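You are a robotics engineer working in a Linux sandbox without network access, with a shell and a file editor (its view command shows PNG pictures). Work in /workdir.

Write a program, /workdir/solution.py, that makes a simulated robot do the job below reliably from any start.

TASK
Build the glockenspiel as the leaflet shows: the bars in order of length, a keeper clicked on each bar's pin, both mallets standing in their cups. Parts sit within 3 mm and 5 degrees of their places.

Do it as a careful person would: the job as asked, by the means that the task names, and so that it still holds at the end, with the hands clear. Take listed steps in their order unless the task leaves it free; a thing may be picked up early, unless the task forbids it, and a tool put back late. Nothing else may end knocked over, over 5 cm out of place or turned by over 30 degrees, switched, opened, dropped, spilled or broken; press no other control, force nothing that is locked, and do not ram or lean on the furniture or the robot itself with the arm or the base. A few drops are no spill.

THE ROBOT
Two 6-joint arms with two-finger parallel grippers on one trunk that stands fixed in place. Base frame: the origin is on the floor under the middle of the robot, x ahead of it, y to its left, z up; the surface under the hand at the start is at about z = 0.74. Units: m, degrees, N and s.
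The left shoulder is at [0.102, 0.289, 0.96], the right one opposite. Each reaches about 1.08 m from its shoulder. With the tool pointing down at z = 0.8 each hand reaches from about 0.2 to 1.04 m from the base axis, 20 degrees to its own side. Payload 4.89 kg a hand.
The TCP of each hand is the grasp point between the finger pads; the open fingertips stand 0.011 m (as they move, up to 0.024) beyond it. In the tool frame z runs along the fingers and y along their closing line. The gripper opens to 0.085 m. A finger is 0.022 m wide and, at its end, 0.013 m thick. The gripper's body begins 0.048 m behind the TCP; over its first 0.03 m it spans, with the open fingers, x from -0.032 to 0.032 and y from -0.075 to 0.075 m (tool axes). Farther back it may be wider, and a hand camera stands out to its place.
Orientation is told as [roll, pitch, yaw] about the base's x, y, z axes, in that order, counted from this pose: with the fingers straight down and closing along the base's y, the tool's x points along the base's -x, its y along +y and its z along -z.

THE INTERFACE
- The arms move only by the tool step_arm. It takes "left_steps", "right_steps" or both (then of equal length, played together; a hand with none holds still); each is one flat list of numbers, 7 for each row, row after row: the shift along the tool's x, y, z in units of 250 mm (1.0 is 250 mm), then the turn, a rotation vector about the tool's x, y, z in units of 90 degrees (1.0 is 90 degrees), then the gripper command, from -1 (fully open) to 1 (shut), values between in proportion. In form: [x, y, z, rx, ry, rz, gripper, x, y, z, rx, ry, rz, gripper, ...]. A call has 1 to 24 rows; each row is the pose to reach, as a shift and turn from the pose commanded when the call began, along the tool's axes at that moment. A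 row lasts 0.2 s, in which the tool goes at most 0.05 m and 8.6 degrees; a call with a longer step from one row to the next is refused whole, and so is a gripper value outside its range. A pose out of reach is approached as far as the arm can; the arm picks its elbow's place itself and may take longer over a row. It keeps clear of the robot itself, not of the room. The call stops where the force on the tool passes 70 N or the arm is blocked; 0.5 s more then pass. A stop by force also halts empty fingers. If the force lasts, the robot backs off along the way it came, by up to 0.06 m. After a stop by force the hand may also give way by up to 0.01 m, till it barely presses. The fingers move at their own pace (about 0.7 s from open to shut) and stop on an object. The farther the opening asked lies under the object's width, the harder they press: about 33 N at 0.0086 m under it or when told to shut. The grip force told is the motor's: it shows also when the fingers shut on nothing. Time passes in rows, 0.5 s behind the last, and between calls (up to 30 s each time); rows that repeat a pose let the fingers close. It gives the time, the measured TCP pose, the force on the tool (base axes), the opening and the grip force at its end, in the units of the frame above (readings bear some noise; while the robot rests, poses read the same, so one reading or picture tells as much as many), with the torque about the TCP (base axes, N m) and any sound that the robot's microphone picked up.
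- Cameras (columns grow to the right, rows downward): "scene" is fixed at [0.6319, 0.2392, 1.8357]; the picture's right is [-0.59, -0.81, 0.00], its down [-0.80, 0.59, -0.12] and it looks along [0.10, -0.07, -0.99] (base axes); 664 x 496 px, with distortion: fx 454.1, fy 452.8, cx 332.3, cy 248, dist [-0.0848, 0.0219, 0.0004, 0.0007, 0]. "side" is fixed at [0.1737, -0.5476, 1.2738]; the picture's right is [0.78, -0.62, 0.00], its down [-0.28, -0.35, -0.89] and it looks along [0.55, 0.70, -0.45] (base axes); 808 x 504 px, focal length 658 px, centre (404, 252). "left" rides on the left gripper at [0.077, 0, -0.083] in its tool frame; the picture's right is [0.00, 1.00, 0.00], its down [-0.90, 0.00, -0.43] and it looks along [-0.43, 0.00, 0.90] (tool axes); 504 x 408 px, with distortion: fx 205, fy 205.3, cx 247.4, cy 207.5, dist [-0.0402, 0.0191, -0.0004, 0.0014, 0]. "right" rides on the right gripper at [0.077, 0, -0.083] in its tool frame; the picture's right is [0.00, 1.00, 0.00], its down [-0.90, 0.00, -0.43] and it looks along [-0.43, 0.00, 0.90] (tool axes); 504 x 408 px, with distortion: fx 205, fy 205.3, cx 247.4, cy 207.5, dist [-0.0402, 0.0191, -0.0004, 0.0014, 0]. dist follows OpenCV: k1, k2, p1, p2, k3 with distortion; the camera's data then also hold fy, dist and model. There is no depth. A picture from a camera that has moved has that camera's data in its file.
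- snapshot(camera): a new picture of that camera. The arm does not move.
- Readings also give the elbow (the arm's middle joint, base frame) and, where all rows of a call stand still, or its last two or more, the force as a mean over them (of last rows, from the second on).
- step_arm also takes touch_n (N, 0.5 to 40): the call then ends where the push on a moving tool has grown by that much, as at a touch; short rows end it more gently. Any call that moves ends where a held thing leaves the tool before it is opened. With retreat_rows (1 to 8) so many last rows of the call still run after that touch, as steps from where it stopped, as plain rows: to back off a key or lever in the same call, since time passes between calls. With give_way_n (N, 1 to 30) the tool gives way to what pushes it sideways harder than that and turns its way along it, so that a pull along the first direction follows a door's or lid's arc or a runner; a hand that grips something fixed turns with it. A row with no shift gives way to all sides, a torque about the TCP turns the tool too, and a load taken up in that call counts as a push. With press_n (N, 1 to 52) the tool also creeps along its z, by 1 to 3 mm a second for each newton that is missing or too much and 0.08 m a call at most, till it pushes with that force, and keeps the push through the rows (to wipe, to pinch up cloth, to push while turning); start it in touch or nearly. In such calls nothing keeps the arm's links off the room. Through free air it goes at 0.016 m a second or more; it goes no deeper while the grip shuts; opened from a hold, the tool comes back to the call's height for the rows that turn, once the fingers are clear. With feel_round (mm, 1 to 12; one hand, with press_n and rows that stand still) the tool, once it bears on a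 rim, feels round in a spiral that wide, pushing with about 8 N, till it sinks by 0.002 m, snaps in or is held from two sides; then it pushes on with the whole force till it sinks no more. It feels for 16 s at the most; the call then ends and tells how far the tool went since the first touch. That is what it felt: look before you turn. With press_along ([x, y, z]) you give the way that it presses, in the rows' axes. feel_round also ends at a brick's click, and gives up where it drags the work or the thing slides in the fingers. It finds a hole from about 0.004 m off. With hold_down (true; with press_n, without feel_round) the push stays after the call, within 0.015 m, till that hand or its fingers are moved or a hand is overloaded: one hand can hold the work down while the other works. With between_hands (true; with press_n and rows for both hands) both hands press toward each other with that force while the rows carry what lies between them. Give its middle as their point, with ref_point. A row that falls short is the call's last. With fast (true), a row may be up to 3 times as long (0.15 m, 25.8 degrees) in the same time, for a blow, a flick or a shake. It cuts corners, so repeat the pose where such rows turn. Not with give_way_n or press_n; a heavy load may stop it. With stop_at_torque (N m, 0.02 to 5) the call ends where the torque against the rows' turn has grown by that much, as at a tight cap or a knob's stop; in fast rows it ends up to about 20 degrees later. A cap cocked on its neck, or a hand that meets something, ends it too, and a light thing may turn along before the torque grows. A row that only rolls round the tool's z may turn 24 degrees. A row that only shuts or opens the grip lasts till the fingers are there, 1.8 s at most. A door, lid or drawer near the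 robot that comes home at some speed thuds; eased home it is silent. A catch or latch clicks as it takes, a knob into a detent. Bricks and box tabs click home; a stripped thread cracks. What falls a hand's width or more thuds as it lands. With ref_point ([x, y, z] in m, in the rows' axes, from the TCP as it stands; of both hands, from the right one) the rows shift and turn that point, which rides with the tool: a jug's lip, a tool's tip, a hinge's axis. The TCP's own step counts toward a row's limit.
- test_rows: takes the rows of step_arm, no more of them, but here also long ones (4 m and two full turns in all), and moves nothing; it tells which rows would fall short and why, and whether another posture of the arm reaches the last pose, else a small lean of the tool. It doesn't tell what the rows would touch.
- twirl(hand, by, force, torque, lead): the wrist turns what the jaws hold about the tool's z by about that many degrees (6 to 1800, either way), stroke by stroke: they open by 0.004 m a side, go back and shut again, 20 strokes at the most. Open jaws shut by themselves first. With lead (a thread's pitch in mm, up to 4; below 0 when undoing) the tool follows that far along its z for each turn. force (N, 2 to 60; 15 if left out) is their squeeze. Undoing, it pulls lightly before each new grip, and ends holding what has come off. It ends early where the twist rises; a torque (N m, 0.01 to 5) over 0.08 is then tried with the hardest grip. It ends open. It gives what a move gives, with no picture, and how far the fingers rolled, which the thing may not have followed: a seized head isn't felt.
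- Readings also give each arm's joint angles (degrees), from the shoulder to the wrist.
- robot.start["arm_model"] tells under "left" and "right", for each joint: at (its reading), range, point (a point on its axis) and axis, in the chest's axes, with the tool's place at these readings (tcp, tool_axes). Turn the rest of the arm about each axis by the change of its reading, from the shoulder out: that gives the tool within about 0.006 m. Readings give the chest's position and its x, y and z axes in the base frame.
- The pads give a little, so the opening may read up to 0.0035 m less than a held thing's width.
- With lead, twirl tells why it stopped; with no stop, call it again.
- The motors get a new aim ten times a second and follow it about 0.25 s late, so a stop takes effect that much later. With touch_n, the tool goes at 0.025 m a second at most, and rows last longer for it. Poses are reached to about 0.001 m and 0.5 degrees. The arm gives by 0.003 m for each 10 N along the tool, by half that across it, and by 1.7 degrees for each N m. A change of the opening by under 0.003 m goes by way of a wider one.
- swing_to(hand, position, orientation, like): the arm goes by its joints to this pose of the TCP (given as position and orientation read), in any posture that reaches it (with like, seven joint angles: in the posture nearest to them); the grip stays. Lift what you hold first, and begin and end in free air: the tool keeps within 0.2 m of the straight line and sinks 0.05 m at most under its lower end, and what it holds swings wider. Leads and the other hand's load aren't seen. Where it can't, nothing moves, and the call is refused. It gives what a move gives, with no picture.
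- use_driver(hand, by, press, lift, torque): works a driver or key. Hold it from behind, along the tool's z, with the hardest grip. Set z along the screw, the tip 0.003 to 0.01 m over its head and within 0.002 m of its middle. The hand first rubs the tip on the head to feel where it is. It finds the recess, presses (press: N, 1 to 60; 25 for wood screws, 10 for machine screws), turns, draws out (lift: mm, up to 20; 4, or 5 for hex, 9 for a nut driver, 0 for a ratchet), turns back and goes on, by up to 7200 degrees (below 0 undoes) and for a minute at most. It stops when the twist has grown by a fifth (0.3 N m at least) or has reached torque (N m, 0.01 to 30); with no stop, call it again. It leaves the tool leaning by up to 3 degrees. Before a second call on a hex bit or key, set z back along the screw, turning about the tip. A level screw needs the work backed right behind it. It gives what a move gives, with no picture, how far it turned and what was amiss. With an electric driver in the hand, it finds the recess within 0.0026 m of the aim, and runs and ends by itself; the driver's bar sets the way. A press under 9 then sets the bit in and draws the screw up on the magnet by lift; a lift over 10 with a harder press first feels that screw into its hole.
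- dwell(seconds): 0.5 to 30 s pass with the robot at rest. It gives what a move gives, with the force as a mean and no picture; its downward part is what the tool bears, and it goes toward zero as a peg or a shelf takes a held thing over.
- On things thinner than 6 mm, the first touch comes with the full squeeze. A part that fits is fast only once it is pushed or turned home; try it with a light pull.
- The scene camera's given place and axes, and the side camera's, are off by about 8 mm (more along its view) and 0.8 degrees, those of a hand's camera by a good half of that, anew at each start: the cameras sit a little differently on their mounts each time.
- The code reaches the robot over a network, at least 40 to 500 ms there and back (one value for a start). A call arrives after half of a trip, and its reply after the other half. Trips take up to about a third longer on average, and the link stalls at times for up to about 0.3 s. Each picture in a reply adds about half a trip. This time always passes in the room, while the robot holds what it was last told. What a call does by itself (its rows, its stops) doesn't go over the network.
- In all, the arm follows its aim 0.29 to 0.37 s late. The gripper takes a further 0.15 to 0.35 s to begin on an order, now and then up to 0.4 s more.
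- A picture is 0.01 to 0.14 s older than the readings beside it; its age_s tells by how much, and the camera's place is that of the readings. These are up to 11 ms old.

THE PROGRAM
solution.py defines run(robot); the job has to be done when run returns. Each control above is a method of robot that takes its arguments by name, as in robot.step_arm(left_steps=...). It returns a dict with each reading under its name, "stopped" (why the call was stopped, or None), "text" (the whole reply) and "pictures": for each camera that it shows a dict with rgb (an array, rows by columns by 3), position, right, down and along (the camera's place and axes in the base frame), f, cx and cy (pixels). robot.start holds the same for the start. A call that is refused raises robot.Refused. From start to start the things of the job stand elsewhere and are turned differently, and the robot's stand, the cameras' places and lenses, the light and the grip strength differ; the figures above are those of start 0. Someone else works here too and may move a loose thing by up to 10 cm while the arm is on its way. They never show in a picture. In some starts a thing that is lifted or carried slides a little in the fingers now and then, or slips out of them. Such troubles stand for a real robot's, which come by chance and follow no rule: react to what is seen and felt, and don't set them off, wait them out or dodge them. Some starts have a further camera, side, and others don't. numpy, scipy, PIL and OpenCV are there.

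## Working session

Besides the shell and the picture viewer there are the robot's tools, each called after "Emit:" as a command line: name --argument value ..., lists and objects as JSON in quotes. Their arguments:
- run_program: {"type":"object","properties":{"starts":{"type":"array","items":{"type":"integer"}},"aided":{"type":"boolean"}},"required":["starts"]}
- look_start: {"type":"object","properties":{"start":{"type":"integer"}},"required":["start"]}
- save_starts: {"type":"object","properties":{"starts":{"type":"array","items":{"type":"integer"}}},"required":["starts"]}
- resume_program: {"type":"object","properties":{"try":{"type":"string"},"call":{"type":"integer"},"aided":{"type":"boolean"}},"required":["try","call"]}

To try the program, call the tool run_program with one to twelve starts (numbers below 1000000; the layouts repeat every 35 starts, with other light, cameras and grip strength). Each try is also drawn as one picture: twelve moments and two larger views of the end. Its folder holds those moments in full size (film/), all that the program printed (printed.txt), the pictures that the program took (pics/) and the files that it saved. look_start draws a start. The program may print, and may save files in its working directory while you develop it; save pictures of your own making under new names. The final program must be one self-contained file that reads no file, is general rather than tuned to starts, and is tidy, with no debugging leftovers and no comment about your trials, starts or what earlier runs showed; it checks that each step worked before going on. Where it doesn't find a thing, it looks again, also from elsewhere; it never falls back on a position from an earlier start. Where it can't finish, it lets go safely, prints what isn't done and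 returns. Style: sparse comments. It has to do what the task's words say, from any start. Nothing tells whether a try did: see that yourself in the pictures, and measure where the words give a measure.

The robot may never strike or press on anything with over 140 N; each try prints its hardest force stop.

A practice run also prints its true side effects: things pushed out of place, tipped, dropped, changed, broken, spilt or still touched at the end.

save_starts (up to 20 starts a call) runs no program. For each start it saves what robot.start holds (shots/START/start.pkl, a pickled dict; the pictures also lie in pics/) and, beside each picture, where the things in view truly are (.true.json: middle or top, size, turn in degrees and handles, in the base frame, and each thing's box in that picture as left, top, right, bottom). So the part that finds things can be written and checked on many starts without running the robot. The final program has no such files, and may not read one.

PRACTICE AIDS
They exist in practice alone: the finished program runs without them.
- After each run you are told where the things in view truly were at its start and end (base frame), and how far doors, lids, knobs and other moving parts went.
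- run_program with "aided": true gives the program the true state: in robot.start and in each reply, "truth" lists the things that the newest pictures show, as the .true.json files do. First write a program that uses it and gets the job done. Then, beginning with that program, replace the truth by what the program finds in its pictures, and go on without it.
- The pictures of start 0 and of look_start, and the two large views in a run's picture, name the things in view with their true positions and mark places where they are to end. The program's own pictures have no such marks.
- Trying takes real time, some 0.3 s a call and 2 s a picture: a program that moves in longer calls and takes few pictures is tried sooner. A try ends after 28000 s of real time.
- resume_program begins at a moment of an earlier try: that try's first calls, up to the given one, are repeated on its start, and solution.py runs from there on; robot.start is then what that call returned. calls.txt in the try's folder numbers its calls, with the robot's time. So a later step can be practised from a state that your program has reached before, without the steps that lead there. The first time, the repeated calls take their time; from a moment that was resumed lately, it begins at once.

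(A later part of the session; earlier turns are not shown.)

```bash
cd /workdir && cat src/f_*.py
```

```text
# ---------------------------------------------------------------- finding things

def turned(pose, degrees):
    return pose @ flat(0, 0, 0, degrees)


def shown(shape, pose, view):
    """The share of a shape's outline that lies in the picture."""
    return view.shows(view.project(pose(shape.outline(pose.inv()(view.pose.p))[:, :3]))).mean()


def calibrate(views, landmarks):
    """Sets the views' mount so that parts lying on the mat look right in all of them; False if that fails."""
    shapes, poses, pairs = [], [], []
    for part, rough in landmarks:
        starts = [(v, part.pattern.climb([rough] * 4, [v], LYING, 8)[0][1])
                  for v in views if shown(part.shape, rough, v) > 0.6]
        options = [[(v, Fit(part.shape, turned(pose, turn), [v], freedom(8, 8, 12, 1, 1, 4))) for v, pose in starts]
                   for turn in part.turns]
        fits = [(v, f) for v, f in max(options, key=lambda o: sum(f.share for _, f in o)) if f.share > 0.65]
        if fits:
            pairs += [(len(poses), Match(v, part.shape, f.pose, 1.5)) for v, f in fits]
            shapes.append(part.shape)
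            poses.append(flat(*fits[0][1].pose.p[:2], part.height, fits[0][1].pose.yaw))
    if not pairs:
        return False
    mount, spread = views[0].mount, np.r_[freedom(10, 10, 10, 1, 1, 1), np.tile(LYING, len(poses))]

    def errors(x):
        camera, moved = mount.nudged(x), [pose.nudged(step) for pose, step in zip(poses, x[6:].reshape(-1, 6))]
        return np.concatenate([m.errors(moved[k], camera) for k, m in pairs])

    for scale, reach in ((8, 0), (2, 0), (0.7, 0), (1.5, 5), (0.8, 3), (0.4, 2), (0.3, 1.5)):
        if reach:
            pairs = [(k, Match(v, shapes[k], pose, reach)) for k, pose in enumerate(poses) for v in views
                     if shown(shapes[k], pose, v) > 0.3]
        weights = np.concatenate([m.weight for _, m in pairs])
        x, doubt = robust_solve(errors, weights, spread, scale)
        misfit = np.median(np.abs(errors(x))[weights > 0.3])
        mount, poses = mount.nudged(x), [pose.nudged(step) for pose, step in zip(poses, x[6:].reshape(-1, 6))]
        for view in views:
            view.mount = mount
    calibrate.info = (len(pairs), misfit, doubt[:6], list(zip(shapes, poses)))
    return misfit < 0.4 and doubt[:3].max() < 0.7 * MM


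def best_views(shape, pose, views, count=3):
    worth = [shown(shape, pose, v) / dist(v.pose.p, pose.p) ** 2 for v in views]
    return [views[i] for i in np.argsort(worth)[::-1][:count] if worth[i] > 0]


def contrast(spots, view):
    """The brightness of keeper-sized spots against that round them."""
    w = unit(view.pose.p - spots.mean(0))
    u, t = unit(np.cross(w, [0.6, 0.8, 0.01])), np.linspace(0, 2 * np.pi, 12, endpoint=False)[:, None]
    circle = u * np.cos(t) + np.cross(w, u) * np.sin(t)
    inner, outer = (view.colours(view.project(spots[:, None] + r * MM * circle)).max(-1) + 2 for r in (5, 11))
    return inner.mean(1) / outer.mean(1)


def hole_doubt(middle, axis, views, hiding):
    """How much a dark hole, or none, in the end that shows speaks against the closed end being toward `axis`."""
    u, t = unit(np.cross(axis, [0.6, 0.8, 0.01])), np.linspace(0, 2 * np.pi, 10, endpoint=False)[:, None]
    circle, total = u * np.cos(t) + np.cross(axis, u) * np.sin(t), 0.0
    for view in views:
        facing = axis @ unit(view.pose.p - middle)
        end = middle + np.sign(facing) * 5.5 * MM * axis
        if abs(facing) > 0.5 and not any(box.hides(view.pose.p, end[None])[0] for box in hiding):
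            hole, face = (view.colours(view.project(end + r * MM * circle)).mean(1) + 3 for r in (1.2, 4.2))
            wrong = np.sign(facing) * (0.88 - hole.mean() / np.median(face))
            total += np.clip(2 * wrong, 0, 0.2) * min(1.0, (abs(facing) - 0.5) / 0.25)
    return total / len(views)


TABLE = Box([0.45, -0.6, 0], [1.15, 0.75, TABLE_Z - 0.02], scale=1)


class Room:
    """What is known to stand on the table."""

    def __init__(self):
        self.mat, self.basket, self.leaflet, self.frame = make_mat(), make_basket(), make_leaflet(), make_frame()
        self.rails = [make_rail("red"), make_rail("green")]
        self.bars = [make_bar(i) for i in range(8)]
        self.mallets = [make_mallet(), make_mallet()]
        self.keepers, self.racks = [], []

    def things(self):
        return [self.mat, self.basket, self.leaflet, self.frame, *self.rails, *self.bars, *self.mallets, *self.keepers]

    def boxes(self, *without):
        return [box for thing in self.things() if thing not in without for box in thing.boxes()] + self.racks

    def solids(self, *without):
        """All but the mat and the table; whatever stands to the right of the mat counts as a low block."""
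        beside = Box([-250, -900, -12], [400, -425, 45], self.mat.pose or flat(0, 0, 0))
        return Solids(self.boxes(self.mat, *without) + [beside])

    def ground(self):
        return Solids(self.mat.boxes() + [Box([0.45, -1, 0.5], [1.5, 1, TABLE_Z], scale=1)])

    def near(self, point, radius, *without):
        """The boxes that come within `radius` of a point."""
        boxes = self.boxes(*without)
        return [box for box in boxes if box.distance(point) < radius]

    def floor(self, point):
        on_mat = self.mat.pose and (np.abs(self.mat.pose.inv()(point)[:2]) < [0.175, 0.375]).all()
        return MAT_Z if on_mat else TABLE_Z

    def note_racks(self):
        for part in self.bars + self.mallets:
            if part.pose and abs(part.pose.p[2] - part.height) < 2 * MM:
                posts = ([Box([s * 33, -29, -15], [s * 48, 29, -6]) for s in (1, -1)] if part in self.bars else
                         [Box([x - 5, -8, -15], [x + 5, 8, 2]) for x in (75, 162)])
                self.racks += [box.placed(part.pose) for box in posts]

    def refit(self, part, views, spread=LYING, hiding=(), reaches=(6, 3, 2, 1.5)):
        """Corrects a part's pose; False if the pictures show that it is not there."""
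        fit = Fit(part.shape, part.pose, views, spread, reaches, self.near(part.pose.p, 0.25, part, self.mat) + list(hiding))
        if fit.share > 0.5:
            part.pose = fit.pose
        part.fit = fit
        return fit.share > 0.5 or fit.count < 10

    def choose(self, part, options, views, spread=LYING):
        """Takes the rough pose that the edges and colours bear out best; False if there is none."""
        best = (0.8 if part is self.basket else 1.1, None)
        for score, rough in options:
            if score < 0.3 or best[0] > 1.55:
                continue
            good = best_views(part.shape, rough, views, 4)
            for turn, reaches in itertools.product(part.turns, [(3, 2, 1.5), (8, 5, 3, 2, 1.5)]):
                fit = Fit(part.shape, turned(rough, turn), good, spread, reaches)
                value = fit.share + part.pattern.score(fit.pose, good)
                if value > best[0] and fit.share > 0.35:
                    best = (value, fit.pose)
        part.pose, part.value = best[1], best[0]
        return part.pose is not None

    def locate(self, part, views, region=TABLE, loose=False):
        """Searches the pictures for a part, lying as it came or (loose) anyhow."""
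        alike = [t for t in self.things() if t.pattern and t is not part and t.colour == part.colour]
        taken = [box for thing in [*alike, self.basket, self.leaflet] for box in thing.boxes()]
        heights, spread = ((TABLE_Z + 5 * MM, MAT_Z + 0.065), LOOSE) if loose else ((part.height,) * 2, LYING)
        options = part.pattern.search(views, region, heights, spread, taken=taken)
        options = [o for o in options if all(dist(o[1].p, t.pose.p) > 0.012 for t in alike if t.pose)]
        return self.choose(part, options, views, spread)

    def locate_furniture(self, views):
        """The mat lies under the kit, the basket to its left and the leaflet behind it."""
        kit = np.vstack([box.corners() for part in [self.frame, *self.bars] for box in part.boxes()])
        guess = flat(*(kit.min(0) + kit.max(0))[:2] / 2, MAT_Z)
        if self.choose(self.mat, self.mat.pattern.around(views, guess, 0.06, 0.12, 6), views):
            for thing, x, y, dx, dy, turn in ((self.basket, 0.05, 0.55, 0.08, 0.06, 8),
                                              (self.leaflet, 0.25, 0, 0.06, 0.25, 14)):
                guess = (self.mat.pose @ flat(x, y, 0)).at_height(TABLE_Z)
                self.choose(thing, thing.pattern.around(views, guess, dx, dy, turn), views)
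        return self.mat.pose is not None

    def dark_spots(self, view):
        """Where a picture shows black patches of a keeper's size."""
        bright = cv2.GaussianBlur((view.rgb / view.grey).max(2), (0, 0), 0.7)
        pixels, areas = [], []
        for level in (0.14, 0.19, 0.25, 0.32, 0.41, 0.52, 0.65):
            _, labels, stats, middles = cv2.connectedComponentsWithStats(np.uint8(bright < level))
            for k, (x, y, w, h, area) in enumerate(stats):
                if k and 14 < area < 2500 and area > 0.45 * w * h and max(w, h) < 2.8 * min(w, h) and min(x, y) > 5:
                    window = np.s_[y - 5:y + h + 5, x - 5:x + w + 5]
                    away = cv2.distanceTransform(np.uint8(labels[window] != k), cv2.DIST_L2, 3)
                    around = np.median(bright[window][(away > 2.5) & (away < 5)])
                    if np.median(bright[window][away == 0]) < 0.58 * around and 0.45 < level / around < 0.8:
                        pixels.append(middles[k])
                        areas.append(area)
        if not pixels:
            return []
        pixels, eye = np.array(pixels), view.pose.p
        rays = view.rays(pixels)
        depth = (TABLE_Z - eye[2]) / np.minimum(rays[:, 2], -1e-3)
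        ruled_out = ~view.shows(pixels) | (rays[:, 2] > -0.45)
        for thing in self.things():
            for box in [] if thing in self.keepers else thing.boxes():
                entry = box.entry(eye, rays)
                depth = np.minimum(depth, entry)
                if thing in (self.basket, self.leaflet, *self.mallets):
                    ruled_out |= np.isfinite(entry)
        depth += 6 * MM / np.minimum(rays[:, 2], -0.1)
        du, dv = (view.rays(pixels + step) - rays for step in np.eye(2))
        size = areas * np.linalg.norm(np.cross(du, dv), axis=1) * (depth / MM) ** 2
        spots = eye + rays * depth[:, None]
        local = self.mat.pose.inv()(spots)
        inside = (np.abs(local[:, 1]) < 0.42) & (local[:, 0] ** 2 < 0.4 ** 2) & (spots[:, 0] > self.mat.pose.p[0] - 0.21)
        return list(spots[inside & ~ruled_out & (size > 90) & (size < 420)])

    def blackness(self, spot, views):
        """For each picture with a free sight of a spot: its brightness against that round it."""
        boxes, result = self.near(spot, 0.15, *self.keepers), []
        t = np.linspace(0, 2 * np.pi, 12, endpoint=False)[:, None]
        for view in views:
            w = unit(view.pose.p - spot)
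            u = unit(np.cross(w, [0.6, 0.8, 0.01]))
            circle = u * np.cos(t) + np.cross(w, u) * np.sin(t)
            pixels = view.project(spot + np.vstack([4 * MM * circle, 12 * MM * circle]))
            if view.shows(pixels[:12]).all() and w[2] > 0.5 and not any(b.hides(view.pose.p, spot[None])[0] for b in boxes):
                bright = (view.colours(pixels) / view.grey).max(1)
                result.append(np.median(bright[:12]) / np.median(bright[12:]))
        return np.array(result)

    def spot_keepers(self, views, anywhere=False):
        """Forgets loose keepers that these pictures show to be gone, and adds new ones."""
        def plausible(spot, otherwise):
            dark = self.blackness(spot, views) < 0.66
            return dark.mean() >= 0.5 if len(dark) else otherwise
        self.keepers = [k for k in self.keepers if k.fitted or plausible(k.pose.p, True)]
        found = [(dist(spot, view.pose.p) / unit(view.pose.p - spot)[2] ** 2, spot, unit(view.pose.p - spot))
                 for view in views for spot in self.dark_spots(view)]
        shady = self.boxes(self.mat, self.basket, self.leaflet, *self.keepers)
        for _, spot, way in sorted(found, key=lambda f: f[0]):
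            known = any(dist(k.pose.p, spot) < 0.03 and dist(np.cross(k.pose.p - spot, way)) < 9 * MM for k in self.keepers)
            shade = not anywhere and any(box.covers(spot, 4 * MM) for box in shady)
            if not known and not shade and plausible(spot, False):
                self.keepers.append(Keeper(0, Pose(spot)))

    def examine(self, keeper, views):
        """Finds from close pictures where and how a keeper lies; False if it is not there."""
        steps = np.arange(-4, 5) * 2 * MM
        spots = keeper.pose.p + np.array(list(itertools.product(steps, steps, 1.5 * steps)))
        spots = spots[spots[:, 2] > TABLE_Z + 3 * MM]
        shade = sum(np.log(contrast(spots, view)) for view in views) / len(views)
        middle = spots[(shade + 10 * np.linalg.norm(spots - keeper.pose.p, axis=1)).argmin()]
        hiding, options = self.near(middle, 0.1, keeper), []
        for tilt, yaw in [(0, 0), (180, 0), *itertools.product((45, 90, 135), range(0, 360, 45))]:
            trial = Keeper(tilt, None)
            fit = Fit(trial.shape, flat(*middle, yaw), views, freedom(3, 3, 3, rz=20 * (tilt % 180 > 0)), (4, 2.5, 1.5), hiding)
            doubt = hole_doubt(fit.pose.p, fit.pose.R @ trial.axis, views, hiding)
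            options.append((fit.closeness - doubt - 0.08 * (tilt % 90 > 0), tilt, fit))
        keeper.options = sorted(options, key=lambda o: -o[0])
        _, tilt, fit = keeper.options[0]
        if fit.share < 0.5 or shade.min() > -0.35:
            return False
        keeper.rest(tilt, fit.pose)
        for floor in (TABLE_Z, MAT_Z):
            if abs(fit.pose.p[2] - floor - keeper.height) < 2.5 * MM:
                keeper.pose = fit.pose.at_height(floor + keeper.height)
        return True
```

```bash
cd /workdir && cat src/g_*.py src/h_*.py
```

```text
# ---------------------------------------------------------------- a hand with its camera

class Hand(Arm):
    """An arm that keeps clear of what the room holds, and knows what it carries."""

    def __init__(self, robot, name, room):
        self.load, self.hold, self.held_width = None, None, 0.0
        super().__init__(robot, name)
        self.room, self.other = room, None
        self.mount, self.grey = Pose(), (150, 150, 150)
        self.home = Pose([0.43, 0.5 * self.side, 1.03], tool_axes())

    def look(self):
        picture = self.robot.snapshot(camera=self.name)["pictures"][self.name]
        return View(picture, self.mount, self.grey, self.pose, finger_boxes(self.width))

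    def calibrate(self, views, landmarks):
        """Finds how the camera sits, and how far the told tool position is from the camera's world."""
        good = calibrate(views, landmarks)
        self.mount = views[0].mount
        A = np.vstack([np.c_[np.eye(3), view.tool.R] for view in views] + [0.3 * np.eye(3, 6)[2:]])
        b = np.concatenate([view.given.p - view.tool.p for view in views] + [[0]])
        shift = np.linalg.lstsq(A, b, rcond=None)[0][:3]
        self.bias, self.pose, self.aim = self.bias + shift, self.pose.shifted(shift), self.aim.shifted(shift)
        for view in views:
            view.tool = view.tool.shifted(shift)
            view.adjust(self.mount, self.grey)
        return good

    def body(self):
        load = self.load.boxes(self.hold) if self.load else []
        return Solids(hand_boxes(min(self.width, self.opening) if not load else self.width, self.opening) + load)

    def route(self, goal):
        """Stops on a clear way to a pose: up, across and down."""
        body, things = self.body(), self.room.solids(self.load)
        for level, back in itertools.product((0.827, 0.85, 0.88, 0.93, 0.99), (0, 0.07, 0.16)):
            ends = [pose.raised(max(0.0, level - body.lowest(pose))) for pose in (self.aim, goal)]
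            across = [pose.shifted([-back, 0, 0]) for pose in ends if back]
            stops = [ends[0], *across, ends[1], goal]
            if not all(self.reaches(stop, 4) for stop in stops):
                continue
            least = min(0.012, *(0.9 * body.gap(end, things) for end in ends))
            rows = self.path(stops[:-1], 0.08, 20)[len(self.path(stops[:1], 0.08, 20)):]
            if all(body.gap(row, things) >= least and body.lowest(row) > level - 0.012 for row in rows):
                return [s for s, before in zip(stops, [self.aim, *stops]) if s is goal or not same(s, before)]
        raise Trouble(f"no clear way for the {self.name} hand")

    def travel(self, goal):
        self.other.park()
        near = dist(goal.p[:2], self.aim.p[:2]) < 5 * MM and goal.turn_to(self.aim) < 4
        if not self.move(*([goal] if near else self.route(goal)), speed=0.14 if self.load else 0.22):
            raise Trouble(f"the {self.name} hand was stopped on its way: {self.stopped}")

    def park(self):
        if dist(self.aim.p, self.home.p) > 0.02:
            self.move(*self.route(self.home), speed=0.22)

    def viewpoint(self, target, distance, yaw, pitch):
        """A pose, near the one asked for, from which the camera has a free sight of the target."""
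        body, things = self.body(), self.room.solids(self.load)
        outward = np.cross(unit((target - self.kin.points[0]) * [1, 1, 0]), UP)
        walls = [box for box in self.room.near(target, distance) if box.distance(target) > 4 * MM]
        ways = itertools.product((0, 20, -20, 45, -45, 80, -80), (0, 12, 24, 36), (0, 20), (1, 1.25, 1.6))
        for turn, lean, raised, farther in sorted(ways, key=lambda w: abs(w[0]) + 1.5 * w[1] + w[2] + 90 * w[3]):
            R = about(outward, lean) @ tool_axes(yaw + turn, pitch + raised)
            eye = target - R @ unit([-0.3, 0, 0.95]) * distance * farther
            pose = Pose(eye - R @ [0.077, 0, -0.083], R)
            if (unit(eye - target)[2] > 0.6 and body.gap(pose, things) > 0.012
                    and not any(box.hides(eye, target[None])[0] for box in walls)
                    and self.reaches(pose) and self.reaches(pose.raised(max(0.0, 0.86 - pose.p[2])))):
                return pose
        return None

    def watch(self, target, distance, *angles):
        """Pictures of a place, from each (yaw, pitch) that can be had."""
        poses = [self.viewpoint(np.array(target), distance, yaw, pitch) for yaw, pitch in angles]
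        poses, views = [pose for pose in poses if pose], []
        while poses:
            poses.sort(key=self.aim.turn_to)
            self.travel(poses.pop(0))
            views.append(self.look())
        return views

    def steady(self, goal, within=0.7 * MM):
        """Goes to a pose close by, and again if the tool comes to rest beside it."""
        for _ in range(3):
            if not self.move(goal, speed=0.025, touch_n=5) or dist(self.pose.p[:2], goal.p[:2]) < within:
                break
            self.aim = self.aim.shifted(0.3 * (self.pose.p - self.aim.p))

    def lower(self, goal, force=5.0, speed=0.012):
        """Goes down till it is there or touches; gives the height that is left."""
        self.move(goal, speed=speed, touch_n=force)
        return self.pose.p[2] - goal.p[2]

    def feel(self, force, radius):
        """Feels for a hole straight below and pushes in."""
        self.play([self.aim] * 2, press_n=force, feel_round=radius, press_along=list(map(float, -self.aim.R[2])))

    def take(self, part, grip):
        """Shuts the fingers, which centre the part between them."""
        self.grip(0.0)
        if abs(self.width - grip.width) > 3.2 * MM:
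            self.release(grip.opening)
            raise Trouble(f"the fingers missed the {part.name}")
        off = self.pose.inv() @ part.pose @ grip.tool
        self.hold = Pose(off.p * [1, 0, 1], rot(rotvec(off.R) * [0, 1, 0])) @ grip.tool.inv()
        self.load, self.held_width = part, self.width

    def note(self, reply):
        super().note(reply)
        if self.load and self.opening < MM and ("left the tool" in (self.stopped or "") or self.width < self.held_width - 3.5 * MM):
            part, self.load = self.load, None
            part.pose, part.astray, self.aim = self.pose @ self.hold, True, self.pose
            self.opening = max(self.width, self.held_width) + 6 * MM
            raise Trouble(f"the {part.name} slipped out")

    def release(self, opening):
        if self.load:
            self.load.pose, self.load = self.pose @ self.hold, None
        self.grip(opening)
        self.move(self.aim.raised(0.025), speed=0.08)
# ---------------------------------------------------------------- choosing grips

class Grip:
    """The tool's pose in a part's frame, with a point of the part `depth` behind the fingertips."""

    def __init__(self, cost, point, R, width, opening, depth, slide=0.0):
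        self.cost, self.width, self.opening = cost, width * MM, opening * MM
        self.tool = Pose(np.array(point) * MM - R @ [slide * MM, 0, fingertip(self.width) - depth * MM], R)


def depth_for(R, reach, slide=0.0):
    """The depth at which the lowest corner of the fingertips is `reach` under the point."""
    return (reach - 11 * abs(R[2, 0]) - slide * R[2, 0]) / -R[2, 2]


def rail_grips():
    for yaw, pitch, along, opening in itertools.product((90, -90), (10, 0, -15, 25), (45, 20, 0, -25, 70), (26, 21)):
        R = tool_axes(yaw, pitch)
        cost = abs(pitch - 10) / 3 + abs(along - 45) / 4 + (26 - opening)
        yield Grip(cost, [0, -np.sign(yaw) * along, 8], R, 16, opening, depth_for(R, 5.8))


def bar_grips():
    for yaw, pitch, along, opening in itertools.product((0, 180), (0, -12, -22, -32, 12), (0, -15, 15, -30), (36, 31)):
        R = tool_axes(yaw, pitch)
        cost = yaw / 40 + abs(pitch) / 3 + abs(along) / 4 + (36 - opening)
        yield Grip(cost, [along, 0, 0], R, 26, opening, depth_for(R, 4.8 + abs(pitch) / 30))


def mallet_grips():
    for pitch, along, opening in itertools.product((45, 52, 38, 60), (45, 50), (26, 19)):
        R = tool_axes(0, pitch)
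        yield Grip(abs(pitch - 47) / 3 + (along - 45) + (26 - opening), [along, 0, 0], R, 12, opening, 7)


def keeper_grips(keeper):
    upright = keeper.tilt % 180 == 0
    ways = itertools.product(range(0, 360, 15), (0, 10, -10, 20, -20, 30, -30), (0, 4, -4, 7, -7), (24, 19))
    for yaw, pitch, slide, opening in ways:
        R = tool_axes(yaw, pitch)
        depth = depth_for(R, keeper.height / MM - 2.2, slide)
        askew = 0 if upright else abs(wrap(yaw, 90))
        if depth > (-0.5 if upright else 0.8) and askew <= 30 and (opening > 19 or not askew):
            cost = abs(pitch) / 6 + abs(slide) / 1.5 + 2 * max(0, 2.5 - depth) + askew / 2 + (24 - opening)
            yield Grip(cost + abs(wrap(keeper.pose.yaw + yaw)) / 90, [0, 0, 0], R, 13, opening, depth, slide)


def keeper_attitudes(keeper, grip):
    """Ways to set a keeper down, the cheaper the fewer moves it takes from there."""
    tips = grip.tool(np.array([[x * 11 * MM, 0, fingertip(grip.width)] for x in (1, -1)]))
    for pitch in (0, 20, -20, 35, -38, 45, 54, 61):
        turn = tool_axes(0, pitch) @ grip.tool.R.T
        tilt, under = angle(turn @ keeper.axis, UP), -(keeper.points @ turn[2]).min()
        fall = max(0.5 * MM, 1.6 * MM - (tips @ turn[2]).min() - under)
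        moves = max(0, tilt - 12) / 50 if tilt < 30 else 1.3 if 60 < tilt < 122 else 2.4
        if fall < 6 * MM:
            yield 25 * moves + 1.5 * fall / MM + abs(pitch) / 20, Pose(UP * (under + fall), turn)


class Planner:
    """Finds the cheapest hand, grip and goal that keep the hand clear and within reach."""

    def __init__(self, room, hands):
        self.room, self.hands = room, hands

    def penalty(self, hand, body, pose):
        if body.gap(pose, self.ground) < 1.0 * MM:
            return np.inf
        gap = np.inf
        for height in (0, 0.012, 0.03, 0.06):
            gap = min(gap, body.gap(pose.raised(height), self.things))
            if gap < 0.2 * MM:
                return np.inf
        q = hand.kin.solve(pose, 14)
        if q is None or not hand.reaches(pose.raised(0.085)):
            return np.inf
        return 1.5 * max(0.0, 4 - gap / MM) ** 2 + max(0.0, 30 - q[2]) / 4

    def plan(self, part, grips, sites, attitudes=lambda grip: [(0, Pose())], spread=6 * MM, limit=200.0):
        """The goal is one of the sites with one of the attitudes, each with its cost; the fingers open there by `spread`."""
        self.things, self.ground = self.room.solids(part), self.room.ground()
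        busy = max(self.hands, key=lambda hand: dist(hand.aim.p, hand.home.p))
        sites, best, known = sorted(sites, key=lambda s: s[0]), (limit, None), {}

        def penalty(hand, pose, width, opening):
            key = (hand.name, opening, *pose.p.round(4), *pose.R.round(2).ravel())
            if key not in known:
                known[key] = self.penalty(hand, Solids(hand_boxes(width, opening)), pose)
            return known[key]

        options = [(grip.cost + extra + 4 * (hand is not busy), hand, grip, attitude)
                   for grip in grips for extra, attitude in attitudes(grip) for hand in self.hands]
        for cost, hand, grip, attitude in sorted(options, key=lambda o: o[0]):
            if cost + sites[0][0] >= best[0]:
                break
            cost += penalty(hand, part.pose @ grip.tool, grip.width, grip.opening)
            for extra, site in sites:
                if cost + extra >= best[0]:
                    break
                total = cost + extra + penalty(hand, site @ attitude @ grip.tool, grip.width, grip.width + spread)
                if total < best[0]:
                    best = (total, (hand, grip, site @ attitude))
        self.cost = best[0]
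        return best[1]

    def free_sites(self, part, count=5):
        """Clear places on the mat, as near as may be to where both hands reach."""
        boxes = self.room.boxes(part, self.room.mat)
        spots = self.room.mat.pose(grid(np.arange(-135, 136, 27), np.arange(-330, 331, 30), 0) * MM)
        clear = np.min([box.distance(spots) for box in boxes], axis=0)
        cost = 25 * np.linalg.norm(spots[:, :2] - [0.78, 0.12], axis=1) - 150 * np.minimum(clear, 0.055) + 8
        chosen = []
        for i in np.argsort(cost):
            if clear[i] > 0.022 and all(dist(spots[i], spots[k]) > 0.05 for k in chosen):
                chosen.append(i)
        return [(max(cost[i], 0.0) + abs(yaw) / 60, flat(*spots[i], yaw))
                for i in chosen[:count] for yaw in (0, 45, -45, 90, -90, 140, -140)]
```

```bash
cd /workdir && cat src/i_*.py
```

```text
# ---------------------------------------------------------------- the job

def note(*words):
    pass


class Job:
    SWEEP = [(0.68, 0.06, 0, 15), (0.92, 0.08, -10, 5), (0.92, 0.36, 0, 5), (0.68, 0.36, 0, 15)]

    def __init__(self, robot):
        self.room = Room()
        self.hands = [Hand(robot, "right", self.room), Hand(robot, "left", self.room)]
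        self.hands[0].other, self.hands[1].other = self.hands[::-1]
        self.planner = Planner(self.room, self.hands)
        self.pinned = {}

    # ------------------------------------------------------------ looking

    def sweep(self, hand):
        """Pictures of the hand's half of the table."""
        views = []
        for x, y, yaw, pitch in self.SWEEP:
            views += hand.watch([x, 0.06 + hand.side * (y + 0.04), TABLE_Z], 0.31, (hand.side * yaw, pitch))
        return views

    def calibrate(self, hand, wide):
        bars = [(bar, bar.pose) for bar in self.room.bars if bar.pose]
        for bar in [] if bars else self.room.bars:
            options = [o for view in wide for o in bar.pattern.search([view], TABLE, (bar.height,) * 2, LYING)[:1]]
            score, pose = max(options, key=lambda o: o[0])
            bars += [(bar, pose)] * int(score > 0.6)
        if len(bars) < 3:
            raise Trouble("the bars are not to be seen")
        middle = np.median([pose.p for _, pose in bars], axis=0)
        bars = sorted(bars, key=lambda b: dist(b[1].p, middle))
        views = list(wide)
        for angles in ([(-90, 10), (-25, -15), (35, 20), (95, 0)], [(-60, -10), (0, 25), (65, -10)]):
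            views += hand.watch(middle, 0.21, *angles)
            if hand.calibrate(views, [b for b in bars if dist(b[1].p, middle) < 0.2]):
                return views
        raise Trouble(f"the {hand.name} camera could not be calibrated")

    def survey(self):
        room, wide, views = self.room, [], []
        for hand in self.hands:
            own = self.sweep(hand)
            hand.grey = mat_grey(own)
            for view in own:
                view.adjust(hand.mount, hand.grey)
            views += self.calibrate(hand, own)
            note("calibrated", hand.name, calibrate.info[:3], hand.bias)
            wide += own
            for bar in room.bars:
                if not bar.pose:
                    room.locate(bar, wide)
        for part in [room.frame, *room.bars]:
            if not part.pose and not room.locate(part, wide):
                self.find(part)
        if not room.locate_furniture(wide):
            raise Trouble("the mat is not to be seen")
        for part in room.rails + room.mallets:
            room.locate(part, wide, room.mat.boxes()[0])
        room.note_racks()
        room.spot_keepers(views)
        note("survey", [(t.name, round(getattr(t, "value", 0), 2)) for t in room.things() if getattr(t, "value", 2) < 1.4], len(room.keepers))

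    def watch(self, target, distance, *angles):
        """Pictures of a place, by the hand that is better placed for it."""
        def awkward(hand):
            far = dist(target[:2], hand.kin.points[0, :2] + [0, 0.13 * hand.side])
            return (far > 0.8) * far + 0.05 * (dist(hand.aim.p, hand.home.p) < 0.02) - bool(hand.load)
        for hand in sorted(self.hands, key=awkward):
            views = hand.watch(target, distance, *angles)
            if views:
                return views
        raise Trouble("no camera gets to see the place")

    def find(self, part):
        """Looks for a part round its last place, then on the whole table."""
        room, last = self.room, part.pose
        for everywhere in (False, True)[last is None:]:
            part.pose = last
            if everywhere:
                views, region = [view for hand in self.hands for view in self.sweep(hand)], TABLE
            else:
                views = self.watch(last.p * [1, 1, 0] + UP * MAT_Z, 0.28, (-35, 10), (35, 10))
                region = Box([-200, -200, 0], [200, 200, 0], Pose(last.p))
            for loose in (False, True):
                if room.locate(part, views, region, loose):
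                    close = self.watch(part.pose.p, 0.2, (-45, 0), (45, 0))
                    if room.refit(part, close, LOOSE if loose else LYING):
                        part.astray = False
                        note("found", part.name, loose, part.pose)
                        return
        part.pose = None
        raise Trouble(f"the {part.name} is not to be seen")

    def check_frame(self, views, hiding=()):
        """Keeps the frame and what sits on it up to date; False if it has moved."""
        room = self.room
        before = room.frame.pose
        if not room.refit(room.frame, views, freedom(1.5, 1.5, rz=0.4), hiding):
            self.find(room.frame)
        moved = not same(before, room.frame.pose, 2 * MM, 1.0)
        for part in room.things():
            if part.fitted and moved:
                part.pose = room.frame.pose @ before.inv() @ part.pose
        for rail in room.rails:
            if rail.fitted:
                room.refit(rail, views, freedom(0.7, 0.5, rz=0.2), hiding, (2.5, 1.5))
        return not moved

    # ------------------------------------------------------------ moving parts

    def fetch(self, part, hand, grip):
        planned = part.pose
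        hand.opening = grip.opening
        hand.travel((planned @ grip.tool).raised(0.03))
        spread = freedom(3, 3) if isinstance(part, Keeper) else LYING
        if not self.room.refit(part, [hand.look()], spread):
            part.astray = True
            raise Trouble(f"the {part.name} is not where it was")
        note("pre", part.name, part.fit.share, planned.inv() @ part.pose)
        if not same(planned, part.pose, 3 * MM, 3):
            raise Trouble(f"the {part.name} has moved")
        pick = part.pose @ grip.tool
        hand.move(pick.raised(0.014), speed=0.06)
        if hand.lower(pick, 5, 0.02) > 2.5 * MM:
            hand.move(pick.raised(0.03), speed=0.06)
            part.astray = True
            raise Trouble(f"the fingers met something at the {part.name}")
        hand.take(part, grip)
        note("took", hand.width, grip.tool.inv() @ hand.hold.inv())

    def hover(self, hand, seat, height):
        """Carries the load to a height over its seat, and sees how it lies in the fingers by then."""
        part = hand.load
        for _ in range(4):
            hand.travel((seat() @ hand.hold.inv()).raised(height))
            view, before = hand.look(), hand.hold
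            part.pose = None
            if not isinstance(part, Keeper):
                held = hand.pose @ hand.hold
                fits = [Fit(part.shape, held, [view], spread, reaches, pivot=hand.pose) for spread, reaches in
                        ((freedom(1, 0.4, 0.3, 0.1, 0.2, 0.4), (3, 2, 1.5)), (freedom(5, 0.5, 4, 0.2, 4, 0.5), (9, 6, 3, 2, 1.5)))]
                slid = fits[1].closeness > fits[0].closeness + 0.08 and not same(fits[0].pose, fits[1].pose, 2 * MM, 1.5)
                fit = fits[slid]
                note("held", [(f.share, f.closeness, f.count, f.change[:3] / MM, np.degrees(f.change[3:])) for f in fits])
                if fit.share > 0.45:
                    hand.hold = hand.pose.inv() @ fit.pose
            if self.check_frame([view], part.boxes(hand.pose @ hand.hold)) and same(before, hand.hold, 2.5 * MM, 2):
                return seat() @ hand.hold.inv()
        raise Trouble(f"the {part.name} does not come to rest over its place")

    def insert(self, hand, place, above, depth, radius=4):
        """Threads the load on from `above` its place down to `depth` over it."""
        hand.steady(place.raised(above))
        note("steady", place.inv() @ hand.pose)
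        left = hand.lower(place.raised(depth - 1 * MM), 4)
        note("lowered", left, hand.force, hand.text.count("heard"))
        if left > 3.5 * MM:
            hand.feel(9, radius)
            left = hand.pose.p[2] - place.p[2] - depth + MM
            note("felt", left, hand.text[-300:])
        if left > 3.5 * MM:
            hand.move(hand.aim.at_height(place.p[2] + above + 3 * MM), speed=0.04)
            raise Trouble(f"the {hand.load.name} does not go on")

    def set_down(self, hand, goal, opening):
        hand.travel((goal @ hand.hold.inv()).raised(0.012))
        hand.lower(goal @ hand.hold.inv(), 4, 0.02)
        part = hand.load
        hand.release(opening)
        part.astray = True

    def persist(self, step, *arguments, tries=5):
        for _ in range(tries):
            try:
                step(*arguments)
                return True
            except Trouble as trouble:
                print(f"{step.__name__}: {trouble}")
        return False

    def grasp(self, part, grips, goals, spread):
        """Gets the part into a hand that can bring it to one of the goals."""
        for hand in self.hands:
            if hand.load is part:
                return hand, hand.goal
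        if part.astray or not part.pose:
            self.find(part)
        plan = self.planner.plan(part, grips, goals, spread=spread)
        if not plan:
            raise Trouble(f"no hand gets the {part.name} to its place")
        hand, grip, hand.goal = plan
        note("plan", part.name, hand.name, self.planner.cost, grip.tool)
        self.fetch(part, hand, grip)
        return hand, hand.goal

    def confirm(self, part, seat, views):
        """Checks that a part sits in its place."""
        part.pose = seat
        hiding = self.room.near(seat.p, 0.25, part, self.room.mat, self.room.frame)
        fit = Fit(part.shape, seat, views, freedom(3, 3, 2, 1.5, 1.5, 3), hiding=hiding)
        note("confirm", part.name, fit.share, fit.count, fit.change[:3] / MM, np.degrees(fit.change[3:]))
        part.fitted = fit.share > 0.55 and same(seat, fit.pose.raised(-0.3 * fit.change[2]), 2.8 * MM, 3.5)
        if not part.fitted:
            part.astray = True
            raise Trouble(f"the {part.name} does not sit in its place")
        self.room.refit(part, views, freedom(2, 2, rz=1), reaches=(3, 2, 1.5))

    # ------------------------------------------------------------ the leaflet's steps

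    def mount_rail(self, i):
        room = self.room
        rail = room.rails[i]
        seat = lambda turn=0: turned(room.frame.pose @ RAIL_SEATS[i], turn)
        if not rail.pose or rail.astray:
            self.find(rail)
        rail.pose = min((rail.pose, turned(rail.pose, 180)), key=seat().turn_to)
        hand, _ = self.grasp(rail, rail_grips(), [(0, seat())], 6 * MM)
        place = self.hover(hand, seat, 0.018)
        self.insert(hand, place, 0.0115, 0)
        hand.release(0.022)
        views = hand.watch(seat().p, 0.2, (0, 5))
        self.check_frame(views, rail.boxes())
        self.confirm(rail, seat(), views)

    def pin(self, i):
        """Where a pin stands on the red rail's underside."""
        return self.room.rails[0].pose([0, PIN_Y[i] * MM, 0])

    def bar_seat(self, i):
        across = self.pin(i) - self.room.rails[1].pose([0, PIN_Y[i] * MM, 0])
        return flat(*self.pin(i), bearing(across)) @ Pose(np.array([-BAR_HOLE[i], 0, BAR_TOP]) * MM)

    def lay_bar(self, i):
        bar, drop = self.room.bars[i], 6.5 * MM
        seat = lambda: self.bar_seat(i)
        hand, _ = self.grasp(bar, bar_grips(), [(0, seat().raised(drop + 3 * MM))], 6 * MM)
        place = self.hover(hand, seat, 0.022)
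        self.insert(hand, place, 0.017, drop + MM)
        hand.release(0.033)
        self.confirm(bar, seat(), [hand.look()])

    def next_keeper(self):
        """A loose keeper, freshly looked at; one that was just handled comes first."""
        room = self.room
        for search in range(4):
            while loose := [k for k in room.keepers if not k.fitted and k.tries < 8]:
                keeper = min(loose, key=lambda k: dist(k.pose.p, [0.78, 0.15, MAT_Z]) + 2 * (k.tries // 4) - k.astray)
                keeper.tries += 1
                astray, spot = keeper.astray, keeper.pose.p
                views = self.watch(spot, 0.135, (-50, -10), (50, -10))
                found = room.examine(keeper, views)
                note("keeper", found, keeper.pose, [(round(o[0], 2), o[1], round(o[2].pose.yaw)) for o in keeper.options[:4]], keeper.options[0][2].share)
                if not found:
                    room.keepers.remove(keeper)
                known = list(room.keepers)
                room.spot_keepers(views)
                if found:
                    return keeper
                if astray and not set(room.keepers) - set(known):
                    room.spot_keepers(self.watch(spot, 0.27, (-40, 5), (40, 5)), anywhere=True)
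                for other in set(room.keepers) - set(known):
                    other.astray = astray
            room.spot_keepers([view for hand in self.hands for view in self.sweep(hand)], anywhere=search > 0)
        raise Trouble("no loose keeper is to be seen")

    def click_keeper(self, i):
        seat = lambda yaw: flat(*self.pin(i) + UP * KEEPER_SEAT * MM, yaw)
        seats = [(abs(abs(yaw) - 85) / 30, seat(yaw)) for yaw in (90, -90, 60, -60, 30, -30, 0, 120, -120)]
        square = lambda grip: [(0, flat(0, 0, 0, -bearing(np.cross(grip.tool.R[:, 1], UP))))]
        for _ in range(6):
            keeper = self.next_keeper()
            grips = list(keeper_grips(keeper))
            plan = keeper.tilt == 0 and self.planner.plan(keeper, grips, seats, square, limit=45)
            if plan:
                break
            sites = self.planner.free_sites(keeper)
            plan = self.planner.plan(keeper, grips, sites, lambda grip: keeper_attitudes(keeper, grip), 10 * MM)
            if not plan:
                keeper.tries += 3
                raise Trouble("no hand gets at a keeper")
            note("stage", plan[0].name, self.planner.cost, keeper.pose @ plan[1].tool, plan[2] @ plan[1].tool)
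            self.fetch(keeper, *plan[:2])
            self.set_down(plan[0], plan[2], 0.023)
        else:
            raise Trouble("a keeper does not stand up")
        hand, grip, goal = plan
        note("plan keeper", hand.name, self.planner.cost, keeper.pose @ grip.tool, goal @ grip.tool)
        self.fetch(keeper, hand, grip)
        place = self.hover(hand, lambda: seat(goal.yaw), 0.013)
        hand.steady(place.raised(0.0085))
        note("steady", (hand.pose.p - place.p) / MM)
        hand.lower(place.raised(-0.003), 7, 0.008)
        note("lowered", (hand.pose.p - place.p) / MM, hand.force, "snap" in hand.text)
        if "snap" not in hand.text:
            hand.feel(12, 4)
            note("felt", (hand.pose.p - place.p) / MM, hand.text[-300:])
        hand.release(0.019)
        keeper.pose, keeper.fitted = seat(0), True
        self.pinned[i] = keeper

    def stand_mallet(self, i):
        room = self.room
        mallet = room.mallets[i]
        seat = lambda yaw: (room.frame.pose @ Pose(CUPS[i] - UP * 0.028, about(UP, yaw) @ about([0, 1, 0], -90)))
        goals = [(abs(yaw) / 10, seat(yaw)) for yaw in (0, 25, -25, 50, -50, 80)]
        hand, goal = self.grasp(mallet, mallet_grips(), goals, 10 * MM)
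        yaw = wrap(bearing(-goal.R[:, 2]) - room.frame.pose.yaw)
        place = self.hover(hand, lambda: seat(yaw), 0.036)
        self.insert(hand, place, 0.031, 0)
        hand.release(0.024)
        mallet.pose, mallet.fitted = seat(yaw), True

    def work(self):
        self.survey()
        for step, count in ((self.mount_rail, 2), (self.lay_bar, 8), (self.click_keeper, 8), (self.stand_mallet, 2)):
            for i in range(count):
                if not self.persist(step, i):
                    raise Trouble(f"{step.__name__} {i} is not done")


def run(robot):
    job = Job(robot)
    try:
        job.work()
    except Trouble as trouble:
        print(trouble)
    for hand in job.hands:
        hand.park()
```

```bash
cd /workdir && ls runs | tail -12 && ls runs/016_start8 && ls runs/016_start8/film | head -20 && cat runs/016_start8/notes.txt | cut -c1-230 | tail -70
```

```text
011_start34
011_start8
012_start17
013_start17
014_start17
015_start17
016_start1
016_start16
016_start27
016_start32
016_start34
016_start8
calls.txt
film
film.png
log.pkl
notes.txt
pics
printed.txt
solution.py
00_0s.png
01_30s.png
02_96s.png
03_124s.png
04_157s.png
05_196s.png
06_279s.png
07_352s.png
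08_441s.png
09_552s.png
10_777s.png
11_868s.png
chest position: [0.0001, 0.0001, 0.96]
chest axes: [[1.0, 0.0, 0.0001], [0.0, 1.0, 0.0], [-0.0001, 0.0, 1.0]]
heard: snap
stopped in row 2 (left hand): it sank and bears again, or is held from two sides; the commanded pose is now the measured one
c258 t504 v71 keeper True <[1037.4  384.   746. ] [0. 0. 0.]> [[0.6 0 0] [0.44 90 -139] [0.43 90 133] [0.43 90 -48]] 0.9403
c258 t504 v71 plan keeper left 8.174 <[1033.3  384.   769.1] [  0. -20.   0.]> <[744.3 236.  833.1] [ 90. -20.   0.]>
c260 t511 v72 pre keeper 0.9143 <[0.8 0.1 0. ] [0. 0. 0.]>
c263 t516 v72 took 0.0128 <[ 0.2  0.  -0.4] [0.  0.2 0. ]>
c264 t519 v72 STOP stopped in row 8 (left hand): the held thing left the tool; the commanded pose is now the measured one
c264 t519 v72 PRINT click_keeper: the keeper slipped out
c268 t526 v74 keeper False <[995.  363.8 831. ] [12.8  2.3 -1.2]> [[0.13 90 135] [0.12 90 95] [0.11 90 43] [0.1 90 -41]] 0.1514
c272 t535 v76 keeper False <[1013.4  390.5  746. ] [0. 0. 0.]> [[0.02 90 88] [0.02 90 180] [0.02 90 -90] [0.01 0 0]] 0.02196
c276 t544 v78 keeper True <[1029.8  330.8  746. ] [0. 0. 0.]> [[0.63 180 0] [0.49 90 -143] [0.45 90 131] [0.45 90 -49]] 0.9104
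c276 t544 v78 stage left 49.04 <[1021.4  330.8  769.1] [  0. -20.   0.]> <[845.5 167.2 778.8] [-90.  45.   0.]>
c278 t552 v79 pre keeper 0.9143 <[0.2 0.2 0. ] [0. 0. 0.]>
c281 t558 v79 took 0.0129 <[-0.8  0.  -0.6] [0.  0.3 0. ]>
c290 t580 v81 keeper True <[844.3 191.7 758. ] [0. 0. 0.]> [[0.67 180 0] [0.47 0 0] [0.46 90 -45] [0.45 90 43]] 0.9403
c290 t580 v81 stage left 45.08 <[840.3 191.7 778.8] [0. 0. 0.]> <[899.5 140.8 775.1] [90. 61.  0.]>
c292 t587 v82 pre keeper 0.9143 <[-0.   0.1  0. ] [0. 0. 0.]>
c295 t592 v82 took 0.0126 <[0.3 0.  0.1] [0. 0. 0.]>
c304 t614 v84 keeper True <[898.8 129.  758.5] [-88.7   0.    0. ]> [[0.74 90 -89] [0.65 90 91] [0.49 45 -105] [0.48 45 -109]] 0.8209
c304 t614 v84 stage left 20.28 <[898.9 121.1 780.3] [ 91.3 -10.    0. ]> <[899.5 142.6 775.1] [90. 61. -0.]>
c307 t623 v85 pre keeper 0.8857 <[-0.  -0.4  0. ] [0. 0. 0.]>
c310 t628 v85 took 0.0131 <[0.1 0.  0. ] [-0.  -0.3  0. ]>
c318 t648 v87 keeper True <[899.7 127.9 758. ] [0. 0. 0.]> [[0.68 0 0] [0.48 180 0] [0.45 90 -47] [0.44 90 134]] 0.9403
c318 t648 v87 plan keeper left 0.1667 <[899.7 127.9 778.8] [0. 0. 0.]> <[744.3 240.1 830.8] [90.  0.  0.]>
c320 t652 v88 pre keeper 0.9143 <[ 0.1 -0.2  0. ] [0. 0. 0.]>
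c323 t657 v88 took 0.0126 <[ 1.   0.  -1.2] [ 0.  -0.2  0. ]>
c326 t663 v89 steady [-0.06 -0.08  8.9 ]
c327 t666 v89 heard: snap
c327 t666 v89 lowered [ 0.34  0.52 -0.9 ] [-0.8  1.3  0.2] True
c334 t684 v91 keeper True <[ 939.2 -170.   758. ] [0. 0. 0.]> [[0.74 0 0] [0.54 180 0] [0.47 90 46] [0.46 90 -43]] 0.9508
c334 t684 v91 plan keeper right 8.878 <[ 941.5 -172.2  780.3] [-45. -10.   0.]> <[743.6 209.6 832.3] [ 60. -10.   0.]>
c336 t691 v92 pre keeper 0.8929 <[ 0.5 -0.4  0. ] [0. 0. 0.]>
c339 t696 v92 took 0.0126 <[ 0.2 -0.   0.1] [ 0.   0.1 -0. ]>
c342 t703 v93 steady [-0.06 -0.27  8.4 ]
c343 t705 v93 heard: snap
c343 t705 v93 lowered [-0.16  0.33 -1.  ] [ 0.4 -1.9  5.1] True
c350 t724 v95 keeper True <[1039.9  429.5  746. ] [0. 0. 0.]> [[0.64 0 0] [0.47 90 -137] [0.46 90 -46] [0.45 90 134]] 0.9403
c350 t724 v95 plan keeper left 9.791 <[1032.6  425.3  769.1] [ 30. -20.   0.]> <[740.2 165.8 833.1] [ 90. -20.   0.]>
c352 t732 v96 pre keeper 0.9143 <[0.5 0.3 0. ] [0. 0. 0.]>
c355 t738 v96 took 0.0128 <[-0.1  0.  -0.1] [ 0.   0.2 -0. ]>
c356 t742 v96 STOP stopped in row 19 (left hand): the held thing left the tool; the commanded pose is now the measured one
c356 t742 v96 heard: thud
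c356 t742 v96 PRINT click_keeper: the keeper slipped out
c360 t750 v98 keeper False <[756.2 185.1 856.9] [57.   0.1 -0.5]> [[0.3 90 178] [0.29 90 -2] [0.22 90 89] [0.19 90 -91]] 0.3518
c364 t758 v100 keeper True <[822.6 247.9 758. ] [0. 0. 0.]> [[0.69 180 0] [0.49 0 0] [0.45 90 40] [0.43 90 -47]] 0.9254
c364 t758 v100 stage left 45.08 <[818.6 247.9 778.8] [0. 0. 0.]> <[899.5 140.8 775.1] [90. 61.  0.]>
c366 t766 v101 pre keeper 0.9143 <[0.3 0.1 0. ] [0. 0. 0.]>
c369 t771 v101 took 0.0125 <[ 0.7  0.  -0.1] [ 0.  -0.2  0. ]>
c378 t793 v103 keeper True <[898.7 126.  758.5] [-89.2   0.    0. ]> [[0.65 90 -89] [0.63 90 91] [0.47 45 -107] [0.46 45 -110]] 0.9254
c378 t793 v103 stage left 20.4 <[898.9 118.1 780.3] [ 90.8 -10.    0. ]> <[899.5 142.6 775.1] [90. 61. -0.]>
c381 t802 v104 pre keeper 0.9143 <[-0. -0.  0.] [0. 0. 0.]>
c384 t808 v104 took 0.0126 <[-1.2 -0.   1.7] [-0.  -0.1  0. ]>
c392 t827 v106 keeper True <[899.7 125.9 758. ] [0. 0. 0.]> [[0.7 0 0] [0.5 180 0] [0.45 90 -46] [0.44 90 135]] 0.9552
c392 t827 v106 plan keeper left 0.1667 <[899.7 125.9 778.8] [0. 0. 0.]> <[740.2 174.2 830.8] [90.  0.  0.]>
c394 t832 v107 pre keeper 0.9143 <[ 0.2 -0.1  0. ] [0. 0. 0.]>
c397 t836 v107 took 0.0129 <[-0.2  0.  -0.2] [0.  0.1 0. ]>
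c400 t842 v108 steady [0.07 0.32 8.8 ]
c401 t845 v108 heard: snap
c401 t845 v108 lowered [-0.53  0.52 -0.7 ] [-0.9  0.3  5.2] True
c403 t848 v108 plan mallet right 12 <[55.8  0.  13.9] [ 0. 38.  0.]>
c406 t856 v109 pre mallet 0.8709 <[-0.9  0.   0. ] [0. 0. 0.]>
c409 t861 v109 took 0.0114 <[-0.5  0.  -1.1] [0.  0.3 0. ]>
c409 t861 v109 PRINT stand_mallet: no clear way for the right hand
c409 t861 v109 PRINT stand_mallet: no clear way for the right hand
c409 t861 v109 PRINT stand_mallet: no clear way for the right hand
c409 t861 v109 PRINT stand_mallet: no clear way for the right hand
c409 t861 v109 PRINT stand_mallet: no clear way for the right hand
c409 t861 v109 PRINT stand_mallet 0 is not done
```

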